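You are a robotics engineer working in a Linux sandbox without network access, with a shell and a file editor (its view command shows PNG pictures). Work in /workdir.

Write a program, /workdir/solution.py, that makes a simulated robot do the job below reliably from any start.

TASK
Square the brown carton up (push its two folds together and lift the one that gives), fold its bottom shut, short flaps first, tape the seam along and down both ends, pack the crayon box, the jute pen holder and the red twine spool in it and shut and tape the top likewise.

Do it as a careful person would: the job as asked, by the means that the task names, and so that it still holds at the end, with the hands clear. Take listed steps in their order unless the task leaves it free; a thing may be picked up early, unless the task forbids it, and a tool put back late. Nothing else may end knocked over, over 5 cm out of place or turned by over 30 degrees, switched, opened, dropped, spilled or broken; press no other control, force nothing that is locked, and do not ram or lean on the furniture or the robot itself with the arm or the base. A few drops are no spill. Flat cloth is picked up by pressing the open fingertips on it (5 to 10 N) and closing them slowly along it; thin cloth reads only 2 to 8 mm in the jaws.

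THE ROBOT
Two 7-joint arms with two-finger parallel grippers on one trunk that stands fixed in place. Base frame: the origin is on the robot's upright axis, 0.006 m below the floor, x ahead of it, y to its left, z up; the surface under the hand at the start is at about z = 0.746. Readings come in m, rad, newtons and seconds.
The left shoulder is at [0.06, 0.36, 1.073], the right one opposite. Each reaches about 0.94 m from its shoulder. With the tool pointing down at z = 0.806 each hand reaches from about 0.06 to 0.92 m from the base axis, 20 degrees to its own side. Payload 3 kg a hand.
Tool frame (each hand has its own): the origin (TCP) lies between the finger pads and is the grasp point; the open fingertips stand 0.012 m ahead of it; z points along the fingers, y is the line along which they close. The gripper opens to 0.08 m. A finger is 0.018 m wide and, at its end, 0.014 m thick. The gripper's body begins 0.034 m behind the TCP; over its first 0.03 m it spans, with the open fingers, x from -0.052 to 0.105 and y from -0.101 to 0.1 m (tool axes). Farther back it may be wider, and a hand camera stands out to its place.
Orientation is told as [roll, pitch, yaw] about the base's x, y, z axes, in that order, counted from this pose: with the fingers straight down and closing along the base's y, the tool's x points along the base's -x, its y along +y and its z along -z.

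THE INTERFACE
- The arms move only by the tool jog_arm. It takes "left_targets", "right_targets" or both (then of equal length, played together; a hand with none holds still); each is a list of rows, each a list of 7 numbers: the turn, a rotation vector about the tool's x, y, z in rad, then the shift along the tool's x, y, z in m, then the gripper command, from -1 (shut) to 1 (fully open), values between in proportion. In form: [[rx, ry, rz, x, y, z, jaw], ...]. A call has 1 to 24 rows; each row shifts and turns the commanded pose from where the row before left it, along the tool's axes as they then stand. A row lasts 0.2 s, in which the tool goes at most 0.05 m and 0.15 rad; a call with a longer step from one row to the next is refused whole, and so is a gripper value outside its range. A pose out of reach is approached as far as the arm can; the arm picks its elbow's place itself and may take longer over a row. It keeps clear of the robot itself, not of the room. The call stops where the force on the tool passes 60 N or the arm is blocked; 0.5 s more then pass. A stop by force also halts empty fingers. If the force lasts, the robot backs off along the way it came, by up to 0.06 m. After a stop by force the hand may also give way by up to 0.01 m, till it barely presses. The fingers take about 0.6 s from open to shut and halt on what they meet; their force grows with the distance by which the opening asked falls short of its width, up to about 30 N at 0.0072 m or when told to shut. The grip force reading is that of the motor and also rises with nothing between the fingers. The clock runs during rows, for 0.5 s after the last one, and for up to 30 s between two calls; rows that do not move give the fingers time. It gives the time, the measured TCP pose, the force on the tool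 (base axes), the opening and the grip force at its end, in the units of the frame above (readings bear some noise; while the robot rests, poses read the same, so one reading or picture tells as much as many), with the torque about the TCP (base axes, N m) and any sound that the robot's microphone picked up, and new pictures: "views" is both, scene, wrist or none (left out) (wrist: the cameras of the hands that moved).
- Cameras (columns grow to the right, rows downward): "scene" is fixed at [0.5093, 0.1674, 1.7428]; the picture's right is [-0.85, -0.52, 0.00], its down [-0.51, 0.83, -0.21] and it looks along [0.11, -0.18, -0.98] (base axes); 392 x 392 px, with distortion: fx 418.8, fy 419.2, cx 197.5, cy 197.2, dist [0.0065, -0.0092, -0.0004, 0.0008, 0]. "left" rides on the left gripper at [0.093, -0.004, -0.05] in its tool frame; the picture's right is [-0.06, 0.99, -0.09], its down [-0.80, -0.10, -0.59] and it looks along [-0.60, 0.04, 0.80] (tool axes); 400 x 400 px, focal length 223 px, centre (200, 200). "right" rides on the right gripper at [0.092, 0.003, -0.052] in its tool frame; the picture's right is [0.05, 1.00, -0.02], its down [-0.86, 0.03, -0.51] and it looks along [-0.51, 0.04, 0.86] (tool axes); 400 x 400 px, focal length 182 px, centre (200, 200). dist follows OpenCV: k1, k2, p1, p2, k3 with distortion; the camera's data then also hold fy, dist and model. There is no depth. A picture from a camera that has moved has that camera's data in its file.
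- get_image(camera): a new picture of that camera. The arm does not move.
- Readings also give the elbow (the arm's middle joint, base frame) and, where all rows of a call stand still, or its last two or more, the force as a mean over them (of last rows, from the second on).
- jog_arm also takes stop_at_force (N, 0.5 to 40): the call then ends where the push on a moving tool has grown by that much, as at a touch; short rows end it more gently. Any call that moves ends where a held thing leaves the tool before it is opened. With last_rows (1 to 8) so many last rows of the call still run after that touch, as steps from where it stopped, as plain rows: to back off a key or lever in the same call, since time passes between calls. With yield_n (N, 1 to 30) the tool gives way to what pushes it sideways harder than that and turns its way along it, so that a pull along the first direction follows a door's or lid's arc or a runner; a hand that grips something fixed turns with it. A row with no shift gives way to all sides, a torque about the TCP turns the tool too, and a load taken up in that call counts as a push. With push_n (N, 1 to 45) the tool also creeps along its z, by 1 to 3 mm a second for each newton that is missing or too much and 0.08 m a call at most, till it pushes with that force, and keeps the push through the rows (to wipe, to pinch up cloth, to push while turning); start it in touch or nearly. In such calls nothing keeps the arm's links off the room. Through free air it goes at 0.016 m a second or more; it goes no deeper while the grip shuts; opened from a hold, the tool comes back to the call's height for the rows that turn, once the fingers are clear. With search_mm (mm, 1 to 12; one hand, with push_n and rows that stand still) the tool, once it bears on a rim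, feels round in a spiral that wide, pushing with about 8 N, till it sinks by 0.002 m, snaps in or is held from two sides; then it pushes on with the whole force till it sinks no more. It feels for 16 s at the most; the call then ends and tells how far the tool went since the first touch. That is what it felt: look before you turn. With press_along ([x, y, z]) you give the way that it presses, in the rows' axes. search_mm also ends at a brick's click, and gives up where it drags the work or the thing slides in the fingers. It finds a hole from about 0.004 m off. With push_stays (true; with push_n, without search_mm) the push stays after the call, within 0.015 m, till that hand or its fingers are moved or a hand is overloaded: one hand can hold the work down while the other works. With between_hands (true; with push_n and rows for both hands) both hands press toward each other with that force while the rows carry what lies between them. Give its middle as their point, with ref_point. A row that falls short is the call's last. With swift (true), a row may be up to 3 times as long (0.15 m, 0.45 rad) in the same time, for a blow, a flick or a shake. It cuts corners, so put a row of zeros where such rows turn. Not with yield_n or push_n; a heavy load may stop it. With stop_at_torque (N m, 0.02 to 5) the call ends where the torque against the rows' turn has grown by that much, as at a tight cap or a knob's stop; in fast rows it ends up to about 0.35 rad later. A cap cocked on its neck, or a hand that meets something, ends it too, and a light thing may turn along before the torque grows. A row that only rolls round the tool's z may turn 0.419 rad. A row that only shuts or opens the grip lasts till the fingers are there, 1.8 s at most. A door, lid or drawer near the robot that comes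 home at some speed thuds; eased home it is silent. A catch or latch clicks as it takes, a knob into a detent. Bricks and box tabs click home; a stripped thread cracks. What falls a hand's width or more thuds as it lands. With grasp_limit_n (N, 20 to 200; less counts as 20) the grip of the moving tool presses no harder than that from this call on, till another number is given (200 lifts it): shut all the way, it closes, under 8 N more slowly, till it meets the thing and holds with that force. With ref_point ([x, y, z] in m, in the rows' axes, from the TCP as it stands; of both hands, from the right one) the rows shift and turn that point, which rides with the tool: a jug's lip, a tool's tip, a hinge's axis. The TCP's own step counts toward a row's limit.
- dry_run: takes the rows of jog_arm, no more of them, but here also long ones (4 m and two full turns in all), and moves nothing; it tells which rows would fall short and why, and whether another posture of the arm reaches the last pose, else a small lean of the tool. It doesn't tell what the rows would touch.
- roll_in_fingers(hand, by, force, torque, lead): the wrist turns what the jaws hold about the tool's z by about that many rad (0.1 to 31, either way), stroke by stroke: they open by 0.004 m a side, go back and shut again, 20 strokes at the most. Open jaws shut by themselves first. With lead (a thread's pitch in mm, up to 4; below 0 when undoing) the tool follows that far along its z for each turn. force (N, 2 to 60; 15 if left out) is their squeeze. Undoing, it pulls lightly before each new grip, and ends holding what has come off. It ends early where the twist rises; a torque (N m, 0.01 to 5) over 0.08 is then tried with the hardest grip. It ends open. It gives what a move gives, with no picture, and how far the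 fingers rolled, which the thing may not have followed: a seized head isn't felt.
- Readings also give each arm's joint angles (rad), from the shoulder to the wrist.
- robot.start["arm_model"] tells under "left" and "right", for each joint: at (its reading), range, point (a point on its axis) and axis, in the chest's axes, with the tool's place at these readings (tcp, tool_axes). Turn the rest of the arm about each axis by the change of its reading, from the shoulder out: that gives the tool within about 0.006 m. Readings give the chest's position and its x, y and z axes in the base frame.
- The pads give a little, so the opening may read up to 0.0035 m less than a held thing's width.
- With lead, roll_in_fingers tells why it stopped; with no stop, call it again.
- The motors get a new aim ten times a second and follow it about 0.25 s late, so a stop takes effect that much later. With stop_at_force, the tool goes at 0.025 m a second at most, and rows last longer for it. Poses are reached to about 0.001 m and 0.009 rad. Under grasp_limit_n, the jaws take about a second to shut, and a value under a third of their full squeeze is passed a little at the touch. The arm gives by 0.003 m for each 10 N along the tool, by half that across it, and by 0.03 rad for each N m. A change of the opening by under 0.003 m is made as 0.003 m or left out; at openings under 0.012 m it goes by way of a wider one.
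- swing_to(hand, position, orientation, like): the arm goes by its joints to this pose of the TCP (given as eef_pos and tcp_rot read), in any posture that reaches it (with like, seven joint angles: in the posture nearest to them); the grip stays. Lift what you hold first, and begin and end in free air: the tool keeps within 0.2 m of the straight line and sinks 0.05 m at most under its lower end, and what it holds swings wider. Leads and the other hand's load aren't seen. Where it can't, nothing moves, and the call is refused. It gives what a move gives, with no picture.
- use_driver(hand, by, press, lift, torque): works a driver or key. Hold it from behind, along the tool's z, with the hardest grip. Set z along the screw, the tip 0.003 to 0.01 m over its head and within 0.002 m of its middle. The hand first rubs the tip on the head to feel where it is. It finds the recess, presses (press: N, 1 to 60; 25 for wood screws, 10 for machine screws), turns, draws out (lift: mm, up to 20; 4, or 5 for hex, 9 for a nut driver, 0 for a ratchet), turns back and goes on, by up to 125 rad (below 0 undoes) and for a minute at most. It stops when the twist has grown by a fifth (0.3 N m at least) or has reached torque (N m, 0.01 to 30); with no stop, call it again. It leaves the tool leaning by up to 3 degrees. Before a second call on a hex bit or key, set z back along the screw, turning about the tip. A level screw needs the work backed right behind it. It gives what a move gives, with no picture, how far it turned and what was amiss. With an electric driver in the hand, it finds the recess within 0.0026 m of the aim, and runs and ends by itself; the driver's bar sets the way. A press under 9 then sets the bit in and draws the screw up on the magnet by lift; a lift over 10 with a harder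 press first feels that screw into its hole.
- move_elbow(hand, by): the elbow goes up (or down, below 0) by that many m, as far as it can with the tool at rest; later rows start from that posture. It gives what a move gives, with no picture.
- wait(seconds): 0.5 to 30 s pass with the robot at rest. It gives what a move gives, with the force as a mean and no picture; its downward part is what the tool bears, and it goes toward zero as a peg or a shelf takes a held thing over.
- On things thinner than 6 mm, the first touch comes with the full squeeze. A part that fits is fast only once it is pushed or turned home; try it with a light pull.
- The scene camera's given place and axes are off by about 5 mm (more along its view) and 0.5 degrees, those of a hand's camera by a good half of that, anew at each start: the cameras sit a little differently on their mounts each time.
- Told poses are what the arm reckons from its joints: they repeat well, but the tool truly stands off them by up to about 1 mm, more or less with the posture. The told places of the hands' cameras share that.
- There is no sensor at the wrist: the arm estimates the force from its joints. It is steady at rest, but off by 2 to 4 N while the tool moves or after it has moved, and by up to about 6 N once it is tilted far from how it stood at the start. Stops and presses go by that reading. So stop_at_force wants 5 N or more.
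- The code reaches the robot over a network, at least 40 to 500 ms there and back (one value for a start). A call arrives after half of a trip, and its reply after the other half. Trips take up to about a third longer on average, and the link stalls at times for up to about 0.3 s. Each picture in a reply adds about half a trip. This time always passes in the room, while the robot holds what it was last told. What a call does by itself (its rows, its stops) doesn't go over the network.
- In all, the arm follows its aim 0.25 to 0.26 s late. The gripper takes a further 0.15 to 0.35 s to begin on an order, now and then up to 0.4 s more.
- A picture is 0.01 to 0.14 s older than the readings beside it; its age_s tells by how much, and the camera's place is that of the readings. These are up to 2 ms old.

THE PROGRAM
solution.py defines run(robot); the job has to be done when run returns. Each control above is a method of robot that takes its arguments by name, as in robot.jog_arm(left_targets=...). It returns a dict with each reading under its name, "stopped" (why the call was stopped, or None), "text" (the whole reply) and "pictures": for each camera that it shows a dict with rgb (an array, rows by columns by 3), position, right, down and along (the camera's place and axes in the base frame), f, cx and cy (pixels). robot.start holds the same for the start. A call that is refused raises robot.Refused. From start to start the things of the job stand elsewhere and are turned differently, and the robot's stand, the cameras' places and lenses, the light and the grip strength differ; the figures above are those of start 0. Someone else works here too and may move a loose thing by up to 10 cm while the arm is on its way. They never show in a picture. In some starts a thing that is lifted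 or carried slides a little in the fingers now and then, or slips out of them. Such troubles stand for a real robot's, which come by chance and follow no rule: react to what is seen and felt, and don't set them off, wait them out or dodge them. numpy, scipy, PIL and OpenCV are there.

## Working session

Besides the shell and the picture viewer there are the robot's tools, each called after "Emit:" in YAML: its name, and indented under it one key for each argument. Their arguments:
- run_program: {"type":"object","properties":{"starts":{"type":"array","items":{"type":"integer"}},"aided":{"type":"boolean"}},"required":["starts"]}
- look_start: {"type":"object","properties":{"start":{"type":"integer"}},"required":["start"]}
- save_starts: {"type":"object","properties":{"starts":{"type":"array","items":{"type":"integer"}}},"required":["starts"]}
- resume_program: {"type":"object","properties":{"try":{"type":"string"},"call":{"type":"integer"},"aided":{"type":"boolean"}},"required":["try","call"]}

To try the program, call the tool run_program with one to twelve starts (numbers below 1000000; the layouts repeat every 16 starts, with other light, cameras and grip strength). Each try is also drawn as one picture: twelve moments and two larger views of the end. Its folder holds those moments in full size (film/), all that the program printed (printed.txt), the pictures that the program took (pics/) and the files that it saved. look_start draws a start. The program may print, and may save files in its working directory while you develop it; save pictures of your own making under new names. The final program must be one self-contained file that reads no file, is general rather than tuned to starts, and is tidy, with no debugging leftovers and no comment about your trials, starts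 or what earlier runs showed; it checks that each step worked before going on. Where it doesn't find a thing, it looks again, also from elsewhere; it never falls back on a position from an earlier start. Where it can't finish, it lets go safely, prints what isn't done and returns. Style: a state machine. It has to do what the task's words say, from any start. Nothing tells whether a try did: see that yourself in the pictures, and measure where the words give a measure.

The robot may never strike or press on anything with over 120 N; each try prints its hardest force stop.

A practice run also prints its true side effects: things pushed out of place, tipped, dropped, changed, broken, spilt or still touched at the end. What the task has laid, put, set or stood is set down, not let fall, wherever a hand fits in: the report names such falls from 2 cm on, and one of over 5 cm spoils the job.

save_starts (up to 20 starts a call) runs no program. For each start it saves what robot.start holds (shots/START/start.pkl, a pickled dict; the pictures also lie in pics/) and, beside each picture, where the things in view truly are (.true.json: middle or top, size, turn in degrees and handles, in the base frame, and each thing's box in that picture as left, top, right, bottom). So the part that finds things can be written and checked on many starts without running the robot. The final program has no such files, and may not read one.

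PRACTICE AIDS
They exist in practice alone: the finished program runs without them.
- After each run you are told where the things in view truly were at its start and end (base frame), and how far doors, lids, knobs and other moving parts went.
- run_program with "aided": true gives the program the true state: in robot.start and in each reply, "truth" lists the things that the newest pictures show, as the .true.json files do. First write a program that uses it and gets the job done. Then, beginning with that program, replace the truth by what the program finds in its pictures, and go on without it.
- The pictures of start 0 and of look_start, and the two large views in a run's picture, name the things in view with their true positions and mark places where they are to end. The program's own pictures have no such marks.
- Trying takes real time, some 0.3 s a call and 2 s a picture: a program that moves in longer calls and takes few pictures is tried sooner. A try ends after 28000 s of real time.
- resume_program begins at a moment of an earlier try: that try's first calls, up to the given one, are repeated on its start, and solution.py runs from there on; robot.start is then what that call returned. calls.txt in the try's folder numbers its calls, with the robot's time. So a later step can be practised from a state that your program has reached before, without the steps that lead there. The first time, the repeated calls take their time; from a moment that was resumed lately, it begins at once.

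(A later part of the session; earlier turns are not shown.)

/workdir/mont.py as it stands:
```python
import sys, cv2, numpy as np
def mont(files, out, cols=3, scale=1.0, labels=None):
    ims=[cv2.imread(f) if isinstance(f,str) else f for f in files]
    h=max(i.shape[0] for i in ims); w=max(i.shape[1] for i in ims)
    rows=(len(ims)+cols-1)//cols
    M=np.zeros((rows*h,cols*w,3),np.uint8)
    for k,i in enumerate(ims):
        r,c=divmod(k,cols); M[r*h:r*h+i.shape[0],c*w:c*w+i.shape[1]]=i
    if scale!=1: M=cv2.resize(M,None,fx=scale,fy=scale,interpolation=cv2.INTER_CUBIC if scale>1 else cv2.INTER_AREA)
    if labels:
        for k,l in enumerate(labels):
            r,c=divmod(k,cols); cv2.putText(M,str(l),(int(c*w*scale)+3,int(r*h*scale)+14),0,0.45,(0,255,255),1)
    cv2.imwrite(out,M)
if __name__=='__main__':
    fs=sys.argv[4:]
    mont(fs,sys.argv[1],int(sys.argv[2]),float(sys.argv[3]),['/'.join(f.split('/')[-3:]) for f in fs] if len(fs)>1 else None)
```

View /workdir/v/a.png

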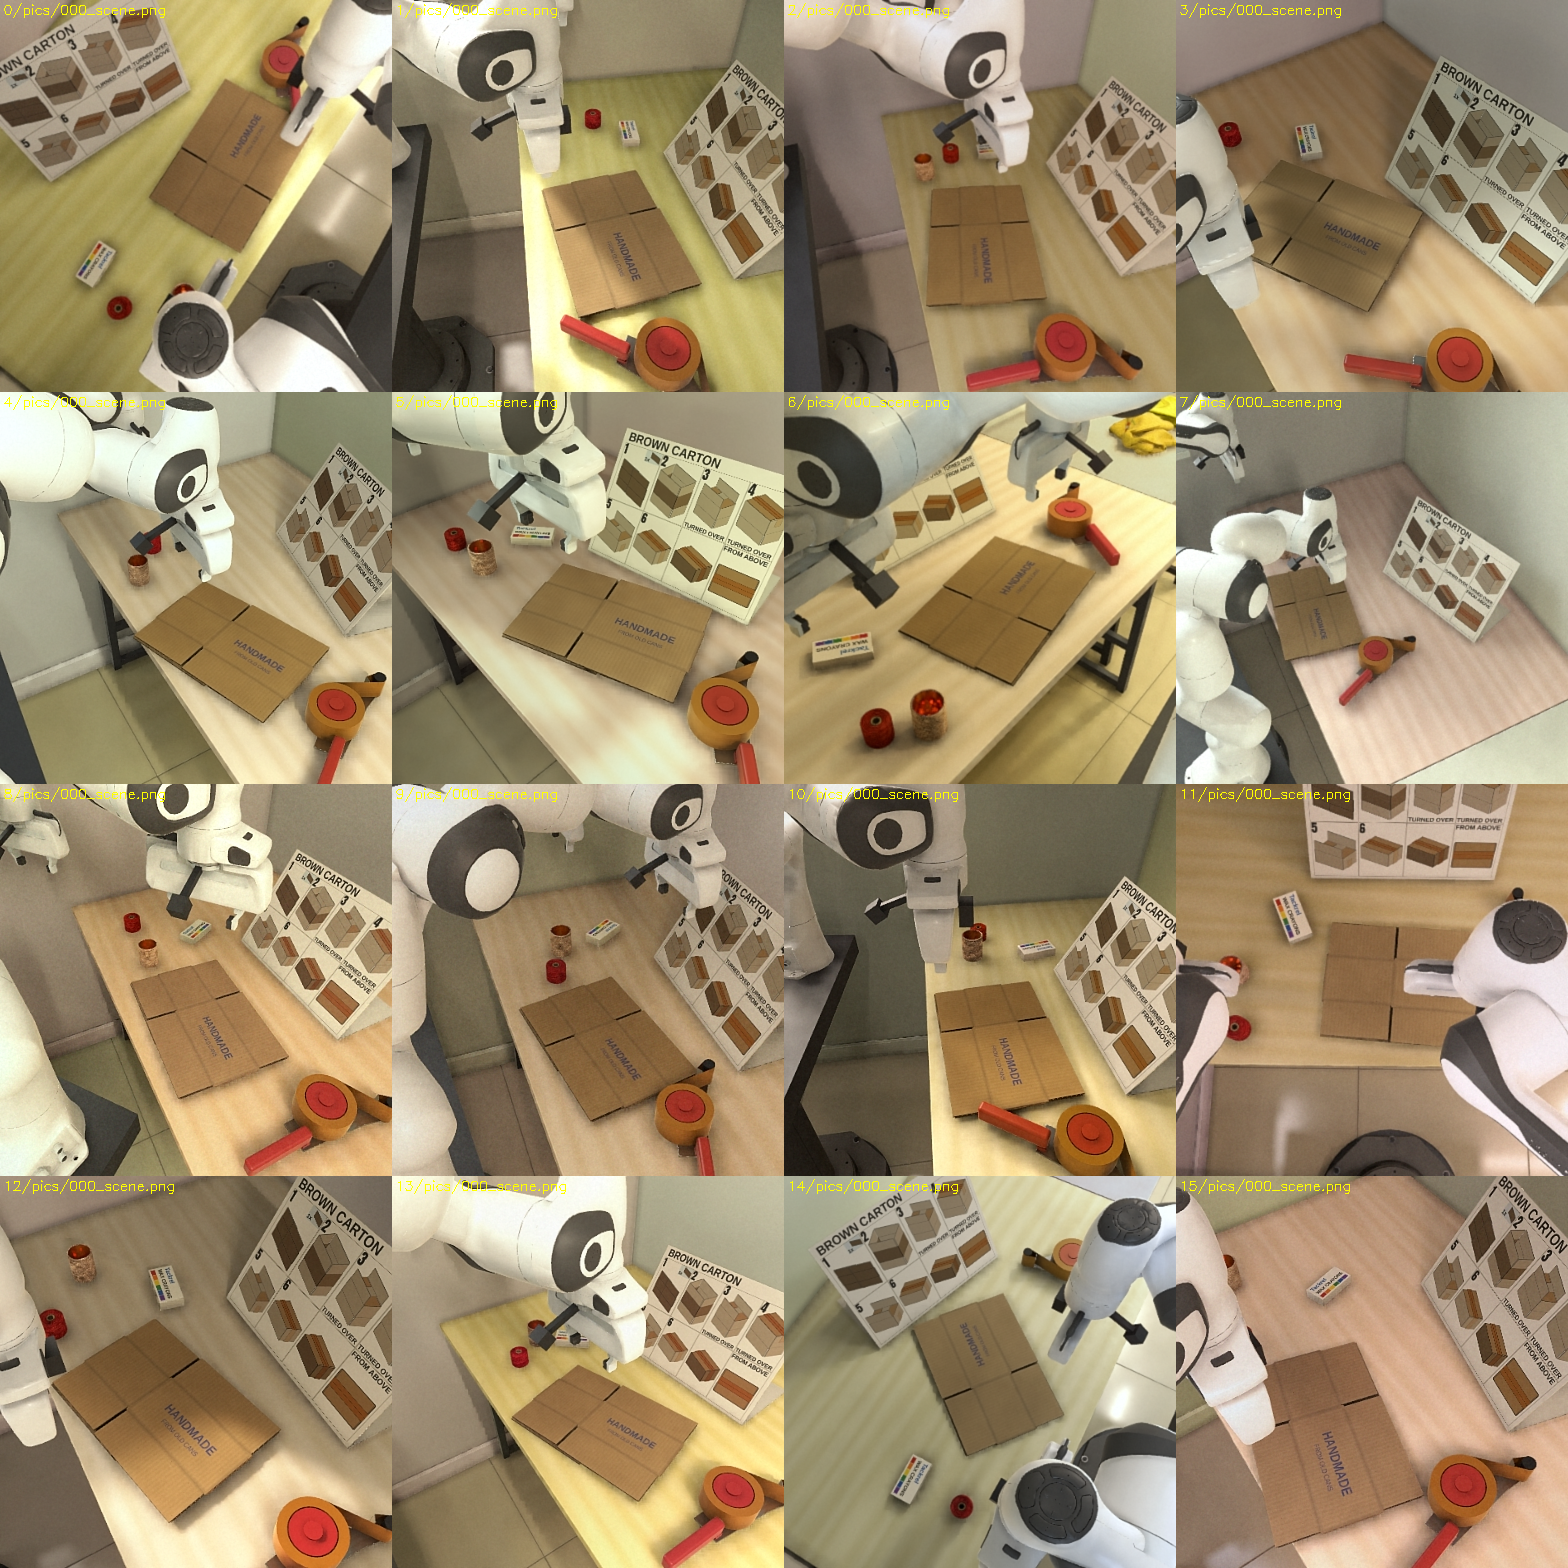

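View /workdir/v/b.png

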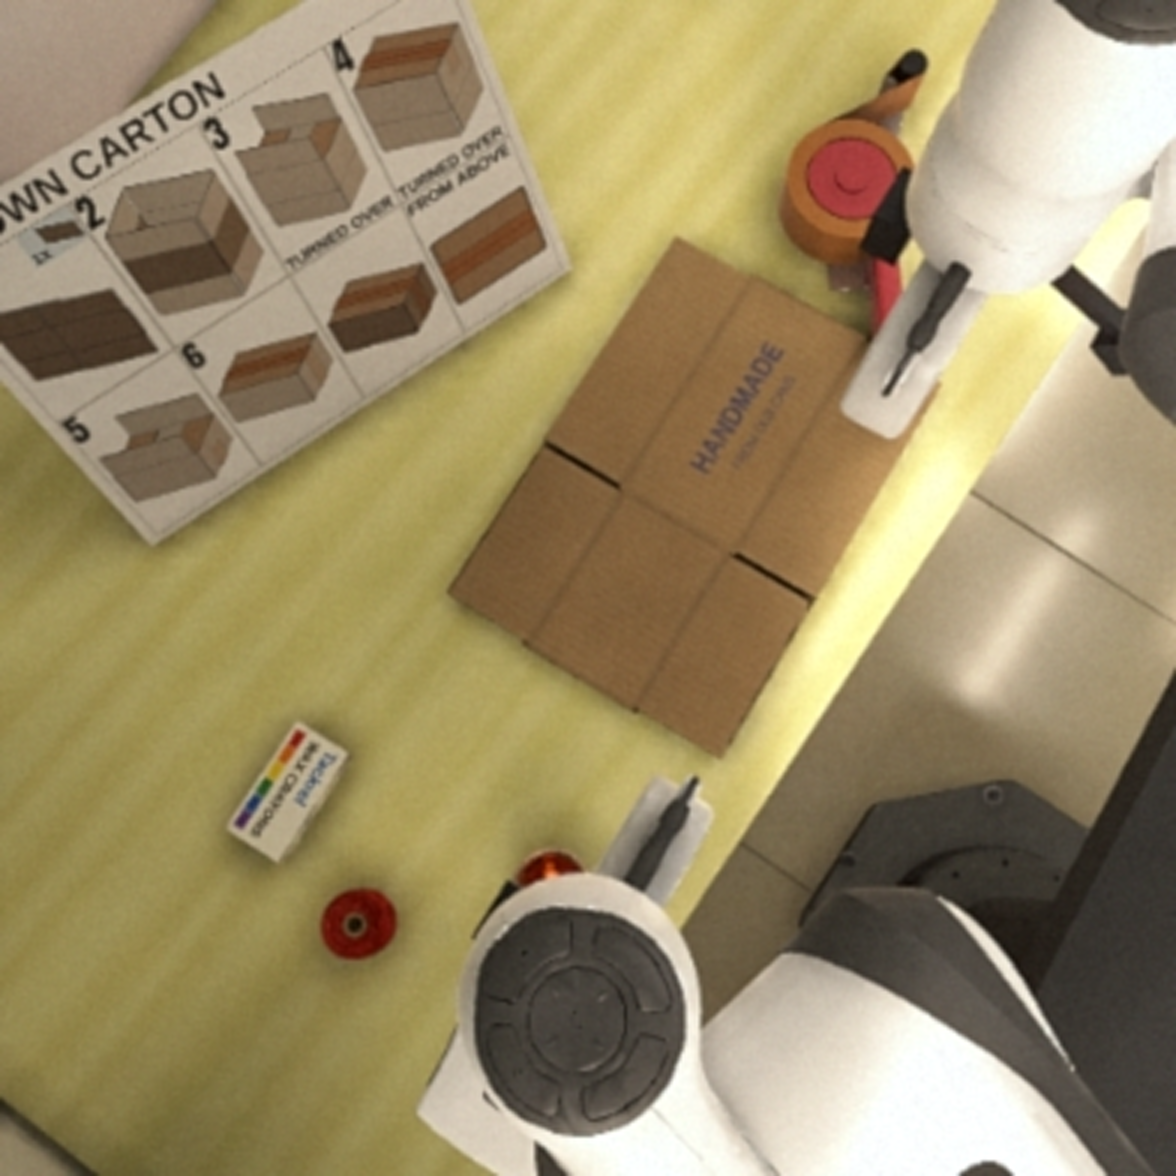

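View /workdir/v/c.png

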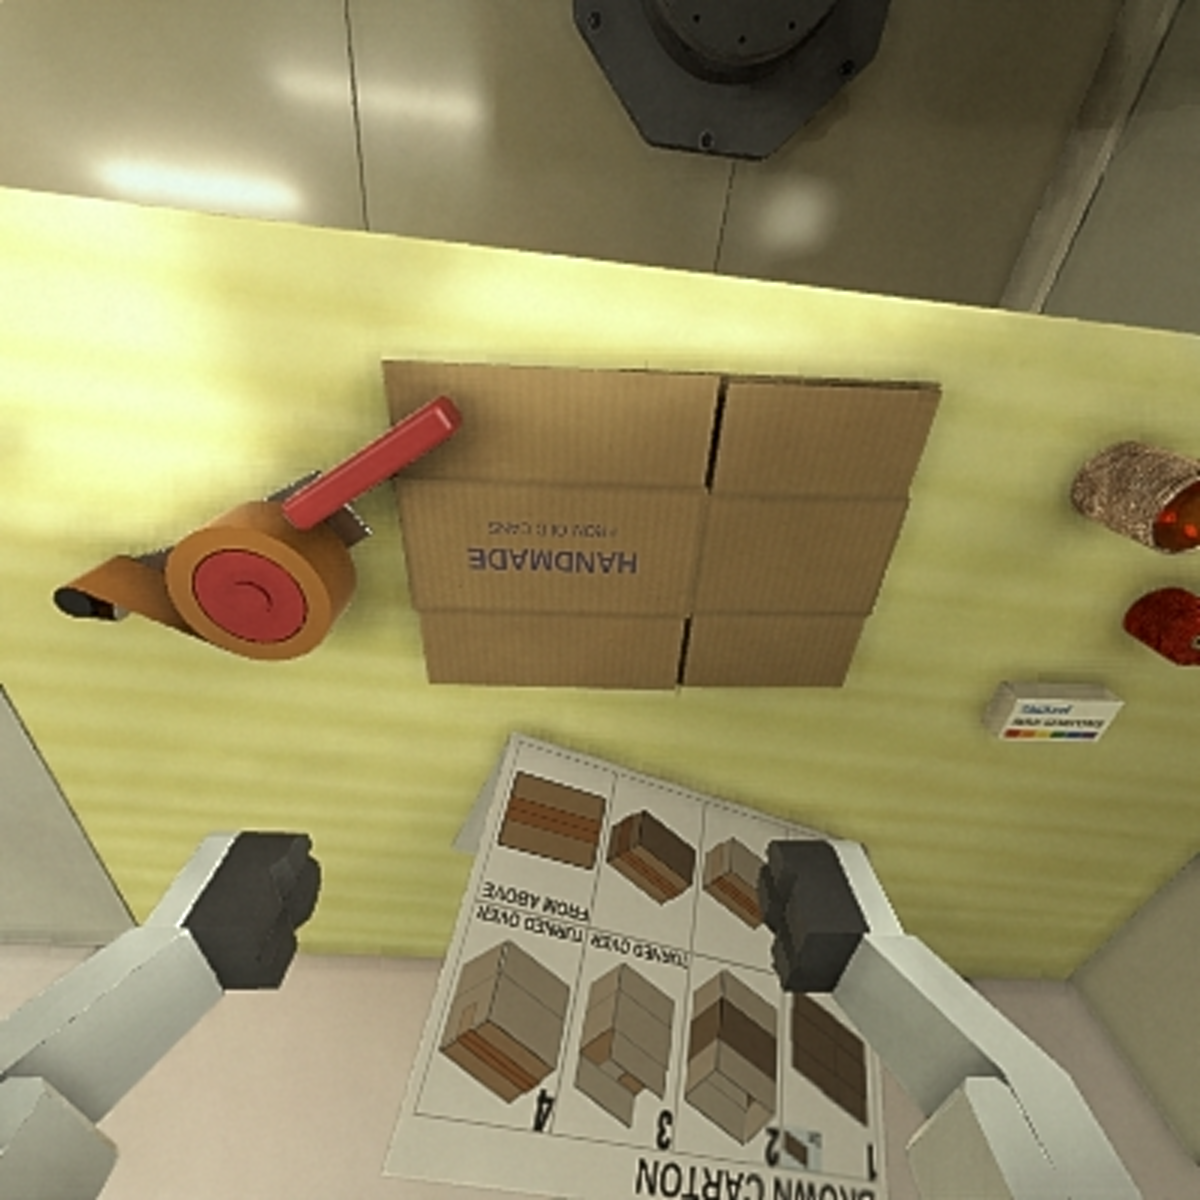

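```bash
cd /workdir && cat > tr.py <<'E'
import json,pickle,numpy as np
def truth(s):
    T={}
    for c in ('scene','left','right'):
        for t in json.load(open(f'shots/{s}/pics/000_{c}.true.json'))['things']:
            T[t['name']]=t
    return T
if __name__=='__main__':
    names=set()
    for s in range(16): names|=set(truth(s))
    for n in sorted(names):
        print('==',n)
        for s in range(16):
            t=truth(s).get(n)
            if t and (s<3 or 'flap' not in n): print(s,{k:v for k,v in t.items() if k not in('name','box','moves','shut_open')})
E
python3 tr.py | sed "s/'//g"
```

```text
== brown carton
0 {centre: [0.586, -0.062, 0.749], size: [0.22, 0.106, 0.004], yaw: -90.0, tilt: 0, foot_top_z: [0.746, 0.751]}
1 {centre: [0.614, 0.016, 0.749], size: [0.22, 0.106, 0.004], yaw: -86.0, tilt: 0, foot_top_z: [0.747, 0.75]}
2 {centre: [0.585, -0.027, 0.739], size: [0.22, 0.106, 0.004], yaw: -109.0, tilt: 0, foot_top_z: [0.737, 0.74]}
3 {centre: [0.631, 0.188, 0.739], size: [0.22, 0.106, 0.004], yaw: -56.0, tilt: 0, foot_top_z: [0.737, 0.74]}
4 {centre: [0.601, 0.001, 0.732], size: [0.22, 0.106, 0.004], yaw: -69.0, tilt: 0, foot_top_z: [0.731, 0.734]}
5 {centre: [0.632, -0.045, 0.744], size: [0.22, 0.106, 0.004], yaw: -71.0, tilt: 0, foot_top_z: [0.742, 0.746]}
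6 {centre: [0.53, 0.077, 0.734], size: [0.22, 0.106, 0.004], yaw: -85.0, tilt: 0, foot_top_z: [0.732, 0.736]}
7 {centre: [0.478, 0.107, 0.737], size: [0.22, 0.106, 0.004], yaw: -104.0, tilt: 0, foot_top_z: [0.735, 0.739]}
8 {centre: [0.493, -0.445, 0.733], size: [0.22, 0.106, 0.004], yaw: -132.0, tilt: 0, foot_top_z: [0.731, 0.735]}
9 {centre: [0.494, -0.051, 0.743], size: [0.22, 0.106, 0.004], yaw: -87.0, tilt: 0, foot_top_z: [0.741, 0.745]}
10 {centre: [0.576, 0.106, 0.739], size: [0.22, 0.106, 0.004], yaw: -81.0, tilt: 0, foot_top_z: [0.737, 0.742]}
11 {centre: [0.604, 0.11, 0.74], size: [0.22, 0.106, 0.004], yaw: -91.0, tilt: 0, foot_top_z: [0.739, 0.742]}
12 {centre: [0.654, 0.095, 0.743], size: [0.22, 0.106, 0.004], yaw: -73.0, tilt: 0, foot_top_z: [0.741, 0.744]}
13 {centre: [0.646, -0.039, 0.746], size: [0.22, 0.106, 0.004], yaw: -77.0, tilt: 0, foot_top_z: [0.744, 0.747]}
14 {centre: [0.571, 0.155, 0.741], size: [0.22, 0.106, 0.004], yaw: -36.0, tilt: 0, foot_top_z: [0.739, 0.743]}
== brown carton back bottom flap
0 {centre: [0.496, -0.212, 0.757], handles: [[0.466, -0.248, 0.757]], axis: [0.01, -1.0, 0.0], pivot: [0.534, -0.212, 0.757], now: 0.2}
1 {centre: [0.534, -0.14, 0.758], handles: [[0.506, -0.177, 0.758]], axis: [0.07, -1.0, 0.0], pivot: [0.572, -0.137, 0.758], now: 0.0}
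2 {centre: [0.45, -0.14, 0.748], handles: [[0.41, -0.164, 0.748]], axis: [-0.32, -0.95, 0.0], pivot: [0.486, -0.152, 0.748], now: 0.0}
== brown carton back top flap
0 {centre: [0.679, -0.211, 0.757], handles: [[0.708, -0.211, 0.757]], axis: [-0.01, 1.0, 0.0], pivot: [0.64, -0.211, 0.757], now: 0.0}
1 {centre: [0.716, -0.127, 0.758], handles: [[0.745, -0.124, 0.758]], axis: [-0.07, 1.0, 0.0], pivot: [0.678, -0.129, 0.758], now: 0.0}
2 {centre: [0.623, -0.198, 0.748], handles: [[0.651, -0.208, 0.748]], axis: [0.32, 0.95, 0.0], pivot: [0.587, -0.186, 0.748], now: 0.0}
== brown carton back wall
0 {centre: [0.587, -0.212, 0.757], axis: [-1.0, -0.01, 0.0], pivot: [0.588, -0.322, 0.755], now: 178.0}
1 {centre: [0.625, -0.133, 0.758], axis: [-1.0, -0.07, 0.0], pivot: [0.632, -0.243, 0.756], now: 178.0}
2 {centre: [0.536, -0.169, 0.748], axis: [-0.95, 0.32, 0.0], pivot: [0.501, -0.273, 0.746], now: 178.0}
3 {centre: [0.715, 0.064, 0.748], axis: [-0.83, -0.56, 0.0], pivot: [0.778, -0.027, 0.746], now: 178.0}
4 {centre: [0.655, -0.139, 0.741], axis: [-0.93, -0.36, 0.0], pivot: [0.695, -0.242, 0.74], now: 178.0}
5 {centre: [0.68, -0.187, 0.753], axis: [-0.95, -0.32, 0.0], pivot: [0.716, -0.291, 0.751], now: 178.0}
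6 {centre: [0.543, -0.073, 0.743], axis: [-1.0, -0.08, 0.0], pivot: [0.552, -0.182, 0.741], now: 178.0}
7 {centre: [0.443, -0.038, 0.746], axis: [-0.97, 0.23, 0.0], pivot: [0.417, -0.145, 0.744], now: 178.0}
8 {centre: [0.392, -0.556, 0.742], axis: [-0.74, 0.67, 0.0], pivot: [0.318, -0.637, 0.74], now: 178.0}
9 {centre: [0.503, -0.2, 0.752], axis: [-1.0, -0.06, 0.0], pivot: [0.509, -0.31, 0.75], now: 178.0}
10 {centre: [0.6, -0.042, 0.748], axis: [-0.99, -0.16, 0.0], pivot: [0.618, -0.151, 0.745], now: 178.0}
11 {centre: [0.603, -0.04, 0.75], axis: [-1.0, 0.01, 0.0], pivot: [0.602, -0.15, 0.748], now: 178.0}
12 {centre: [0.698, -0.049, 0.752], axis: [-0.96, -0.29, 0.0], pivot: [0.73, -0.154, 0.75], now: 178.0}
13 {centre: [0.679, -0.185, 0.755], axis: [-0.98, -0.22, 0.0], pivot: [0.704, -0.292, 0.753], now: 178.0}
14 {centre: [0.692, 0.066, 0.75], axis: [-0.59, -0.81, 0.0], pivot: [0.78, 0.001, 0.748], now: 178.0}
15 {centre: [0.593, -0.099, 0.743], axis: [-0.96, 0.27, 0.0], pivot: [0.563, -0.205, 0.741], now: 178.0}
== brown carton front bottom flap
0 {centre: [0.495, -0.062, 0.749], handles: [[0.465, -0.027, 0.749]], axis: [-0.01, 1.0, 0.0], pivot: [0.533, -0.062, 0.749], now: 0.0}
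1 {centre: [0.523, 0.01, 0.749], handles: [[0.491, 0.043, 0.749]], axis: [-0.07, 1.0, 0.0], pivot: [0.561, 0.013, 0.749], now: 0.0}
2 {centre: [0.498, 0.002, 0.739], handles: [[0.482, 0.046, 0.739]], axis: [0.32, 0.95, 0.0], pivot: [0.534, -0.01, 0.739], now: 0.0}
== brown carton front top flap
0 {centre: [0.678, -0.061, 0.749], handles: [[0.707, -0.061, 0.749]], axis: [0.01, -1.0, 0.0], pivot: [0.639, -0.061, 0.749], now: 0.0}
1 {centre: [0.705, 0.023, 0.749], handles: [[0.735, 0.025, 0.749]], axis: [0.07, -1.0, 0.0], pivot: [0.667, 0.02, 0.749], now: 0.0}
2 {centre: [0.671, -0.057, 0.739], handles: [[0.699, -0.066, 0.739]], axis: [-0.32, -0.95, 0.0], pivot: [0.635, -0.044, 0.739], now: 0.0}
== brown carton inside
0 {top: [0.539, -0.062, 0.826], size: [0.208, 0.138], yaw: -90.0}
1 {top: [0.567, 0.013, 0.825], size: [0.208, 0.138], yaw: -86.0}
2 {top: [0.54, -0.012, 0.815], size: [0.208, 0.138], yaw: -109.0}
3 {top: [0.592, 0.161, 0.815], size: [0.208, 0.138], yaw: -56.0}
4 {top: [0.557, -0.016, 0.809], size: [0.208, 0.138], yaw: -69.0}
5 {top: [0.587, -0.06, 0.821], size: [0.208, 0.138], yaw: -71.0}
6 {top: [0.483, 0.073, 0.811], size: [0.208, 0.138], yaw: -85.0}
7 {top: [0.433, 0.118, 0.814], size: [0.208, 0.138], yaw: -104.0}
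8 {top: [0.458, -0.413, 0.81], size: [0.208, 0.138], yaw: -132.0}
9 {top: [0.447, -0.053, 0.82], size: [0.208, 0.138], yaw: -87.0}
10 {top: [0.529, 0.098, 0.816], size: [0.208, 0.138], yaw: -81.0}
11 {top: [0.557, 0.11, 0.817], size: [0.208, 0.138], yaw: -91.0}
12 {top: [0.609, 0.081, 0.819], size: [0.208, 0.138], yaw: -73.0}
13 {top: [0.6, -0.049, 0.822], size: [0.208, 0.138], yaw: -77.0}
14 {top: [0.543, 0.117, 0.818], size: [0.208, 0.138], yaw: -36.0}
15 {top: [0.588, 0.058, 0.811], size: [0.208, 0.138], yaw: -106.0}
== brown carton left bottom flap
0 {centre: [0.499, -0.027, 0.755], handles: [[0.469, -0.051, 0.756]], axis: [0.01, -1.0, 0.03], pivot: [0.537, -0.027, 0.755], now: 0.0}
1 {centre: [0.524, 0.045, 0.755], handles: [[0.496, 0.019, 0.756]], axis: [0.07, -1.0, 0.03], pivot: [0.562, 0.048, 0.755], now: 0.0}
2 {centre: [0.513, 0.034, 0.745], handles: [[0.477, 0.021, 0.746]], axis: [-0.32, -0.95, 0.03], pivot: [0.549, 0.022, 0.745], now: 0.0}
== brown carton left top flap
0 {centre: [0.673, -0.026, 0.755], handles: [[0.703, -0.026, 0.755]], axis: [-0.01, 1.0, -0.03], pivot: [0.635, -0.026, 0.755], now: 0.0}
1 {centre: [0.699, 0.058, 0.755], handles: [[0.728, 0.06, 0.755]], axis: [-0.07, 1.0, -0.03], pivot: [0.661, 0.055, 0.755], now: 0.0}
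2 {centre: [0.679, -0.022, 0.745], handles: [[0.707, -0.032, 0.745]], axis: [0.32, 0.95, -0.03], pivot: [0.643, -0.01, 0.745], now: 0.0}
== brown carton left wall
0 {centre: [0.586, -0.027, 0.755], axis: [-1.0, -0.01, 0.0], pivot: [0.587, -0.102, 0.756], now: 2.0}
1 {centre: [0.611, 0.051, 0.755], axis: [-1.0, -0.07, 0.0], pivot: [0.617, -0.023, 0.756], now: 2.0}
2 {centre: [0.596, 0.006, 0.745], axis: [-0.95, 0.32, 0.0], pivot: [0.572, -0.065, 0.746], now: 2.0}
3 {centre: [0.611, 0.217, 0.745], axis: [-0.83, -0.56, 0.0], pivot: [0.653, 0.155, 0.746], now: 2.0}
4 {centre: [0.589, 0.033, 0.739], axis: [-0.93, -0.36, 0.0], pivot: [0.616, -0.037, 0.74], now: 2.0}
5 {centre: [0.621, -0.012, 0.751], axis: [-0.95, -0.32, 0.0], pivot: [0.645, -0.083, 0.752], now: 2.0}
6 {centre: [0.527, 0.112, 0.74], axis: [-1.0, -0.08, 0.0], pivot: [0.534, 0.037, 0.741], now: 2.0}
7 {centre: [0.487, 0.142, 0.744], axis: [-0.97, 0.23, 0.0], pivot: [0.469, 0.069, 0.745], now: 2.0}
8 {centre: [0.516, -0.419, 0.739], axis: [-0.74, 0.67, 0.0], pivot: [0.466, -0.474, 0.74], now: 2.0}
9 {centre: [0.492, -0.016, 0.75], axis: [-1.0, -0.06, 0.0], pivot: [0.496, -0.09, 0.75], now: 2.0}
10 {centre: [0.57, 0.14, 0.746], axis: [-0.99, -0.16, 0.0], pivot: [0.582, 0.066, 0.747], now: 2.0}
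11 {centre: [0.604, 0.145, 0.747], axis: [-1.0, 0.01, 0.0], pivot: [0.604, 0.07, 0.748], now: 2.0}
12 {centre: [0.644, 0.128, 0.749], axis: [-0.96, -0.29, 0.0], pivot: [0.666, 0.056, 0.75], now: 2.0}
13 {centre: [0.638, -0.005, 0.752], axis: [-0.98, -0.22, 0.0], pivot: [0.655, -0.078, 0.753], now: 2.0}
14 {centre: [0.542, 0.175, 0.747], axis: [-0.59, -0.81, 0.0], pivot: [0.603, 0.131, 0.748], now: 2.0}
15 {centre: [0.643, 0.079, 0.741], axis: [-0.96, 0.27, 0.0], pivot: [0.622, 0.007, 0.742], now: 2.0}
== brown carton right bottom flap
1 {centre: [0.54, -0.174, 0.751], handles: [[0.508, -0.153, 0.751]], axis: [-0.07, 1.0, -0.03], pivot: [0.578, -0.172, 0.751], now: -0.0}
2 {centre: [0.442, -0.174, 0.741], handles: [[0.422, -0.142, 0.741]], axis: [0.32, 0.95, -0.03], pivot: [0.478, -0.186, 0.741], now: -0.0}
== brown carton right top flap
1 {centre: [0.714, -0.162, 0.751], handles: [[0.744, -0.16, 0.751]], axis: [0.07, -1.0, 0.03], pivot: [0.676, -0.165, 0.751], now: -0.0}
2 {centre: [0.608, -0.23, 0.741], handles: [[0.636, -0.24, 0.741]], axis: [-0.32, -0.95, 0.03], pivot: [0.572, -0.218, 0.741], now: -0.0}
== brown carton right wall
1 {centre: [0.627, -0.168, 0.751], axis: [-1.0, -0.07, 0.0], pivot: [0.622, -0.093, 0.75], now: 2.0}
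2 {centre: [0.525, -0.202, 0.741], axis: [-0.95, 0.32, 0.0], pivot: [0.549, -0.131, 0.74], now: 2.0}
4 {centre: [0.668, -0.172, 0.735], axis: [-0.93, -0.36, 0.0], pivot: [0.641, -0.102, 0.734], now: 2.0}
7 {centre: [0.435, -0.073, 0.74], axis: [-0.97, 0.23, 0.0], pivot: [0.453, 0.0, 0.739], now: 2.0}
8 {centre: [0.368, -0.582, 0.735], axis: [-0.74, 0.67, 0.0], pivot: [0.419, -0.526, 0.735], now: 2.0}
9 {centre: [0.505, -0.236, 0.746], axis: [-1.0, -0.06, 0.0], pivot: [0.5, -0.16, 0.745], now: 2.0}
10 {centre: [0.605, -0.077, 0.741], axis: [-0.99, -0.16, 0.0], pivot: [0.593, -0.003, 0.741], now: 2.0}
12 {centre: [0.708, -0.083, 0.745], axis: [-0.96, -0.29, 0.0], pivot: [0.686, -0.011, 0.744], now: 2.0}
15 {centre: [0.583, -0.133, 0.737], axis: [-0.96, 0.27, 0.0], pivot: [0.603, -0.06, 0.736], now: 2.0}
== carton leaflet
6 {centre: [0.878, -0.08, 0.865], size: [0.42, 0.193, 0.265], yaw: -98.0, tilt: 0, foot_top_z: [0.732, 0.997]}
7 {centre: [0.89, -0.122, 0.868], size: [0.42, 0.193, 0.265], yaw: -77.0, tilt: 0, foot_top_z: [0.735, 1.001]}
9 {centre: [0.833, -0.125, 0.874], size: [0.42, 0.193, 0.265], yaw: -95.0, tilt: 0, foot_top_z: [0.741, 1.007]}
== crayon box
0 {centre: [0.729, 0.243, 0.759], size: [0.096, 0.048, 0.025], yaw: 90.0, tilt: 0, foot_top_z: [0.746, 0.772]}
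1 {centre: [0.757, 0.284, 0.76], size: [0.093, 0.046, 0.026], yaw: -97.0, tilt: 0, foot_top_z: [0.747, 0.773]}
2 {centre: [0.727, 0.206, 0.749], size: [0.097, 0.048, 0.024], yaw: -14.0, tilt: 0, foot_top_z: [0.737, 0.761]}
3 {centre: [0.754, 0.366, 0.748], size: [0.101, 0.051, 0.023], yaw: -105.0, tilt: 0, foot_top_z: [0.737, 0.759]}
4 {centre: [0.729, 0.299, 0.743], size: [0.104, 0.052, 0.026], yaw: 104.0, tilt: 0, foot_top_z: [0.731, 0.756]}
5 {centre: [0.731, 0.229, 0.754], size: [0.105, 0.052, 0.023], yaw: -50.0, tilt: 0, foot_top_z: [0.742, 0.765]}
6 {centre: [0.688, 0.298, 0.743], size: [0.106, 0.053, 0.022], yaw: 52.0, tilt: 0, foot_top_z: [0.732, 0.754]}
7 {centre: [0.672, 0.286, 0.748], size: [0.094, 0.047, 0.025], yaw: -103.0, tilt: 0, foot_top_z: [0.735, 0.761]}
8 {centre: [0.751, -0.341, 0.742], size: [0.101, 0.05, 0.023], yaw: -10.0, tilt: 0, foot_top_z: [0.731, 0.754]}
9 {centre: [0.675, 0.24, 0.754], size: [0.097, 0.048, 0.026], yaw: -153.0, tilt: 0, foot_top_z: [0.741, 0.767]}
10 {centre: [0.722, 0.371, 0.75], size: [0.101, 0.05, 0.026], yaw: -163.0, tilt: 0, foot_top_z: [0.737, 0.763]}
11 {centre: [0.735, 0.303, 0.75], size: [0.108, 0.054, 0.022], yaw: -153.0, tilt: 0, foot_top_z: [0.739, 0.761]}
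12 {centre: [0.799, 0.305, 0.753], size: [0.108, 0.054, 0.024], yaw: -97.0, tilt: 0, foot_top_z: [0.741, 0.765]}
13 {centre: [0.804, 0.195, 0.756], size: [0.102, 0.051, 0.025], yaw: -46.0, tilt: 0, foot_top_z: [0.744, 0.769]}
14 {centre: [0.637, 0.43, 0.751], size: [0.099, 0.05, 0.024], yaw: 94.0, tilt: 0, foot_top_z: [0.739, 0.763]}
15 {centre: [0.828, 0.285, 0.743], size: [0.1, 0.05, 0.022], yaw: 17.0, tilt: 0, foot_top_z: [0.732, 0.755]}
== jute pen holder
0 {centre: [0.517, 0.197, 0.781], size: [0.058, 0.056, 0.069], yaw: 66.0, tilt: 0, foot_top_z: [0.746, 0.816]}
1 {centre: [0.503, 0.285, 0.783], size: [0.056, 0.054, 0.072], yaw: 88.0, tilt: 0, foot_top_z: [0.747, 0.819]}
2 {centre: [0.499, 0.183, 0.771], size: [0.055, 0.054, 0.067], yaw: -106.0, tilt: 0, foot_top_z: [0.737, 0.804]}
3 {centre: [0.522, 0.391, 0.77], size: [0.06, 0.059, 0.065], yaw: -63.0, tilt: 0, foot_top_z: [0.737, 0.802]}
4 {centre: [0.537, 0.234, 0.764], size: [0.052, 0.051, 0.068], yaw: -150.0, tilt: 0, foot_top_z: [0.731, 0.798]}
5 {centre: [0.574, 0.219, 0.777], size: [0.057, 0.056, 0.069], yaw: 55.0, tilt: 0, foot_top_z: [0.742, 0.811]}
6 {centre: [0.452, 0.323, 0.766], size: [0.055, 0.054, 0.068], yaw: 172.0, tilt: 0, foot_top_z: [0.732, 0.8]}
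7 {centre: [0.483, 0.319, 0.768], size: [0.059, 0.058, 0.065], yaw: 31.0, tilt: 0, foot_top_z: [0.735, 0.8]}
8 {centre: [0.569, -0.279, 0.765], size: [0.053, 0.052, 0.067], yaw: 153.0, tilt: 0, foot_top_z: [0.731, 0.798]}
9 {centre: [0.54, 0.223, 0.777], size: [0.057, 0.056, 0.072], yaw: 162.0, tilt: 0, foot_top_z: [0.741, 0.813]}
10 {centre: [0.534, 0.365, 0.775], size: [0.06, 0.058, 0.076], yaw: -175.0, tilt: 0, foot_top_z: [0.737, 0.813]}
11 {centre: [0.598, 0.411, 0.771], size: [0.052, 0.051, 0.065], yaw: 32.0, tilt: 0, foot_top_z: [0.739, 0.804]}
12 {centre: [0.647, 0.431, 0.776], size: [0.055, 0.053, 0.071], yaw: 128.0, tilt: 0, foot_top_z: [0.741, 0.812]}
13 {centre: [0.722, 0.262, 0.776], size: [0.054, 0.053, 0.065], yaw: 104.0, tilt: 0, foot_top_z: [0.744, 0.809]}
14 {centre: [0.413, 0.312, 0.776], size: [0.055, 0.054, 0.074], yaw: -19.0, tilt: 0, foot_top_z: [0.739, 0.813]}
15 {centre: [0.645, 0.431, 0.768], size: [0.055, 0.053, 0.071], yaw: -83.0, tilt: 0, foot_top_z: [0.732, 0.803]}
== red tape gun
0 {centre: [0.582, -0.392, 0.775], size: [0.307, 0.125, 0.058], yaw: -57.0, tilt: 0, foot_top_z: [0.746, 0.805], handles: [[0.517, -0.324, 0.775]]}
3 {centre: [0.72, -0.248, 0.766], size: [0.307, 0.125, 0.058], yaw: -38.0, tilt: 0, foot_top_z: [0.737, 0.795], handles: [[0.635, -0.204, 0.766]]}
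4 {centre: [0.677, -0.371, 0.76], size: [0.307, 0.125, 0.058], yaw: 35.0, tilt: 0, foot_top_z: [0.731, 0.789], handles: [[0.609, -0.438, 0.76]]}
5 {centre: [0.603, -0.435, 0.771], size: [0.307, 0.125, 0.058], yaw: 40.0, tilt: 0, foot_top_z: [0.742, 0.8], handles: [[0.543, -0.509, 0.771]]}
6 {centre: [0.531, -0.306, 0.761], size: [0.307, 0.125, 0.058], yaw: -36.0, tilt: 0, foot_top_z: [0.732, 0.79], handles: [[0.445, -0.265, 0.761]]}
7 {centre: [0.508, -0.265, 0.764], size: [0.307, 0.125, 0.058], yaw: 20.0, tilt: 0, foot_top_z: [0.735, 0.793], handles: [[0.426, -0.313, 0.764]]}
9 {centre: [0.536, -0.422, 0.77], size: [0.307, 0.125, 0.058], yaw: 64.0, tilt: 0, foot_top_z: [0.741, 0.799], handles: [[0.51, -0.514, 0.77]]}
11 {centre: [0.697, -0.279, 0.768], size: [0.307, 0.125, 0.058], yaw: 58.0, tilt: 0, foot_top_z: [0.739, 0.797], handles: [[0.662, -0.368, 0.768]]}
13 {centre: [0.675, -0.433, 0.773], size: [0.307, 0.125, 0.058], yaw: -5.0, tilt: 0, foot_top_z: [0.744, 0.802], handles: [[0.58, -0.442, 0.773]]}
14 {centre: [0.578, -0.313, 0.768], size: [0.307, 0.125, 0.058], yaw: 56.0, tilt: 0, foot_top_z: [0.739, 0.797], handles: [[0.541, -0.4, 0.768]]}
15 {centre: [0.704, -0.288, 0.761], size: [0.307, 0.125, 0.058], yaw: 13.0, tilt: 0, foot_top_z: [0.732, 0.79], handles: [[0.617, -0.325, 0.761]]}
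== red twine spool
0 {centre: [0.627, 0.295, 0.768], size: [0.051, 0.051, 0.044], yaw: -64.0, tilt: 0, foot_top_z: [0.747, 0.79]}
1 {centre: [0.667, 0.366, 0.768], size: [0.049, 0.049, 0.043], yaw: -141.0, tilt: 0, foot_top_z: [0.747, 0.79]}
2 {centre: [0.597, 0.231, 0.759], size: [0.051, 0.051, 0.044], yaw: -38.0, tilt: 0, foot_top_z: [0.737, 0.781]}
3 {centre: [0.594, 0.473, 0.758], size: [0.048, 0.048, 0.042], yaw: 172.0, tilt: 0, foot_top_z: [0.737, 0.778]}
4 {centre: [0.622, 0.339, 0.753], size: [0.051, 0.051, 0.044], yaw: 15.0, tilt: 0, foot_top_z: [0.731, 0.775]}
5 {centre: [0.576, 0.343, 0.763], size: [0.049, 0.049, 0.042], yaw: 98.0, tilt: 0, foot_top_z: [0.742, 0.784]}
6 {centre: [0.508, 0.383, 0.753], size: [0.049, 0.049, 0.042], yaw: 142.0, tilt: 0, foot_top_z: [0.732, 0.775]}
7 {centre: [0.534, 0.419, 0.757], size: [0.05, 0.05, 0.043], yaw: 8.0, tilt: 0, foot_top_z: [0.735, 0.778]}
8 {centre: [0.693, -0.146, 0.753], size: [0.051, 0.051, 0.044], yaw: 11.0, tilt: 0, foot_top_z: [0.731, 0.775]}
9 {centre: [0.486, 0.124, 0.763], size: [0.051, 0.051, 0.044], yaw: -13.0, tilt: 0, foot_top_z: [0.741, 0.786]}
10 {centre: [0.553, 0.463, 0.759], size: [0.05, 0.05, 0.043], yaw: 148.0, tilt: 0, foot_top_z: [0.737, 0.781]}
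11 {centre: [0.477, 0.39, 0.76], size: [0.05, 0.05, 0.043], yaw: 40.0, tilt: 0, foot_top_z: [0.739, 0.782]}
12 {centre: [0.542, 0.292, 0.763], size: [0.051, 0.051, 0.044], yaw: 97.0, tilt: 0, foot_top_z: [0.741, 0.785]}
13 {centre: [0.628, 0.211, 0.765], size: [0.048, 0.048, 0.042], yaw: 102.0, tilt: 0, foot_top_z: [0.744, 0.786]}
14 {centre: [0.508, 0.422, 0.761], size: [0.049, 0.049, 0.043], yaw: -61.0, tilt: 0, foot_top_z: [0.739, 0.782]}
15 {centre: [0.587, 0.243, 0.754], size: [0.049, 0.049, 0.043], yaw: 166.0, tilt: 0, foot_top_z: [0.732, 0.775]}
```

```bash
cd /workdir && python3 -c "
import pickle,numpy as np
np.set_printoptions(precision=3,suppress=True)
for s in range(16):
    d=pickle.load(open(f'shots/{s}/start.pkl','rb'))
    P=d['pictures']
    print(s,d['left_eef_pos'],d['right_eef_pos'],d['left_tcp_rot'],d['right_tcp_rot'],P['scene']['position'],P['scene']['f'],P['left']['f'],P['right']['f'],P['left'].get('dist'),P['right'].get('dist'),P['left'].get('model'),d['chest position'])
"; python3 mont.py v/a.png 4 1 shots/{0..15}/pics/000_right.png;python3 mont.py v/b.png 4 1 shots/{0..15}/pics/000_left.png
```

```text
0 [0.481, 0.2116, 1.0404] [0.4984, -0.1954, 1.0823] [-0.002, 0.001, 0.002] [0.0, 0.0, 0.002] [0.509 0.167 1.743] 418.8 222.6 182.1 None None None [0.0001, 0.0001, 1.0731]
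1 [0.5773, 0.3207, 1.1084] [0.4824, -0.0558, 1.0098] [0.0, 0.0, 0.002] [0.002, 0.0, -0.002] [ 0.456 -0.595  1.446] 389.2 191.8 191.7 None None None [0.0, -0.0001, 1.0729]
2 [0.6265, 0.2795, 1.0016] [0.575, -0.116, 1.0197] [0.0, 0.0, 0.002] [0.0, 0.0, 0.0] [ 0.339 -0.616  1.44 ] 356.1 206.8 198.3 None None None [0.0001, 0.0001, 1.0731]
3 [0.3798, 0.3936, 1.0377] [0.4833, -0.0459, 0.9985] [0.0, 0.0, 0.0] [0.0, 0.0, 0.0] [ 0.49  -0.464  1.589] 494.4 201.6 223.5 None None None [-0.0001, 0.0001, 1.0731]
4 [0.5859, 0.3584, 0.9911] [0.518, -0.0997, 1.0442] [0.0, 0.002, 0.0] [0.0, 0.0, 0.0] [ 0.178 -0.758  1.635] 534.3 216.8 195.3 None None None [-0.0, 0.0001, 1.0728]
5 [0.483, 0.2543, 1.0823] [0.5055, -0.1233, 1.0629] [0.0, 0.0, 0.0] [0.0, 0.002, 0.002] [ 0.179 -0.54   1.431] 445.2 215.2 215.7 None None None [-0.0, 0.0, 1.0728]
6 [0.4985, 0.4092, 1.0473] [0.4832, -0.0478, 1.0061] [0.0, 0.0, 0.0] [0.0, 0.0, 0.0] [0.086 0.659 1.444] 517.5 206.1 195.8 None None None [0.0001, -0.0, 1.073]
7 [0.394, 0.4664, 1.0434] [0.4836, -0.0387, 0.9932] [0.002, 0.002, -0.002] [0.0, 0.0, 0.002] [ 0.069 -1.008  2.138] 529.0 213.8 196.3 None None None [0.0002, 0.0, 1.073]
8 [0.4827, -0.0458, 1.019] [0.3746, -0.5312, 1.0758] [0.0, 0.0, 0.0] [0.0, 0.0, 0.0] [-0.098 -0.725  1.411] 363.2 191.8 194.3 None None None [-0.0, 0.0001, 1.0729]
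9 [0.5878, 0.3146, 1.0231] [0.6325, -0.1471, 1.0962] [0.0, 0.001, 0.0] [0.0, 0.0, 0.0] [ 0.112 -0.882  1.644] 545.0 182.6 183.5 None None None [0.0002, -0.0, 1.073]
10 [0.378, 0.3685, 1.0767] [0.483, -0.0443, 1.0382] [0.0, 0.0, 0.0] [0.0, 0.0, 0.0] [ 0.532 -0.56   1.373] 381.0 190.2 203.6 None None None [0.0001, 0.0, 1.0729]
11 [0.5077, 0.4114, 1.0199] [0.5301, -0.0317, 1.0321] [0.0, -0.002, 0.0] [0.0, 0.0, 0.0] [0.369 0.111 1.735] 467.2 204.8 192.1 None None None [-0.0001, 0.0, 1.073]
12 [0.5194, 0.3968, 1.1016] [0.4826, -0.0469, 0.9977] [0.0, 0.0, 0.0] [0.0, 0.0, 0.002] [ 0.535 -0.472  1.549] 512.3 218.5 229.2 None None None [0.0001, 0.0001, 1.0731]
13 [0.5772, 0.2663, 1.0915] [0.5779, -0.1692, 1.0412] [0.0, 0.0, 0.0] [0.0, 0.0, 0.002] [ 0.252 -0.561  1.43 ] 376.8 211.4 227.8 None None None [0.0002, 0.0001, 1.0732]
14 [0.4143, 0.3812, 1.0478] [0.4828, 0.0477, 1.0297] [0.002, 0.0, -0.002] [0.0, 0.0, 0.0] [0.46  0.436 1.715] 406.9 208.3 204.3 None None None [-0.0002, -0.0001, 1.0729]
15 [0.5082, 0.3209, 1.0693] [0.4809, -0.0634, 1.0215] [0.0, -0.002, 0.0] [0.0, 0.0, 0.0] [ 0.436 -0.427  1.529] 474.4 229.5 207.6 None None None [0.0002, 0.0001, 1.0731]
```

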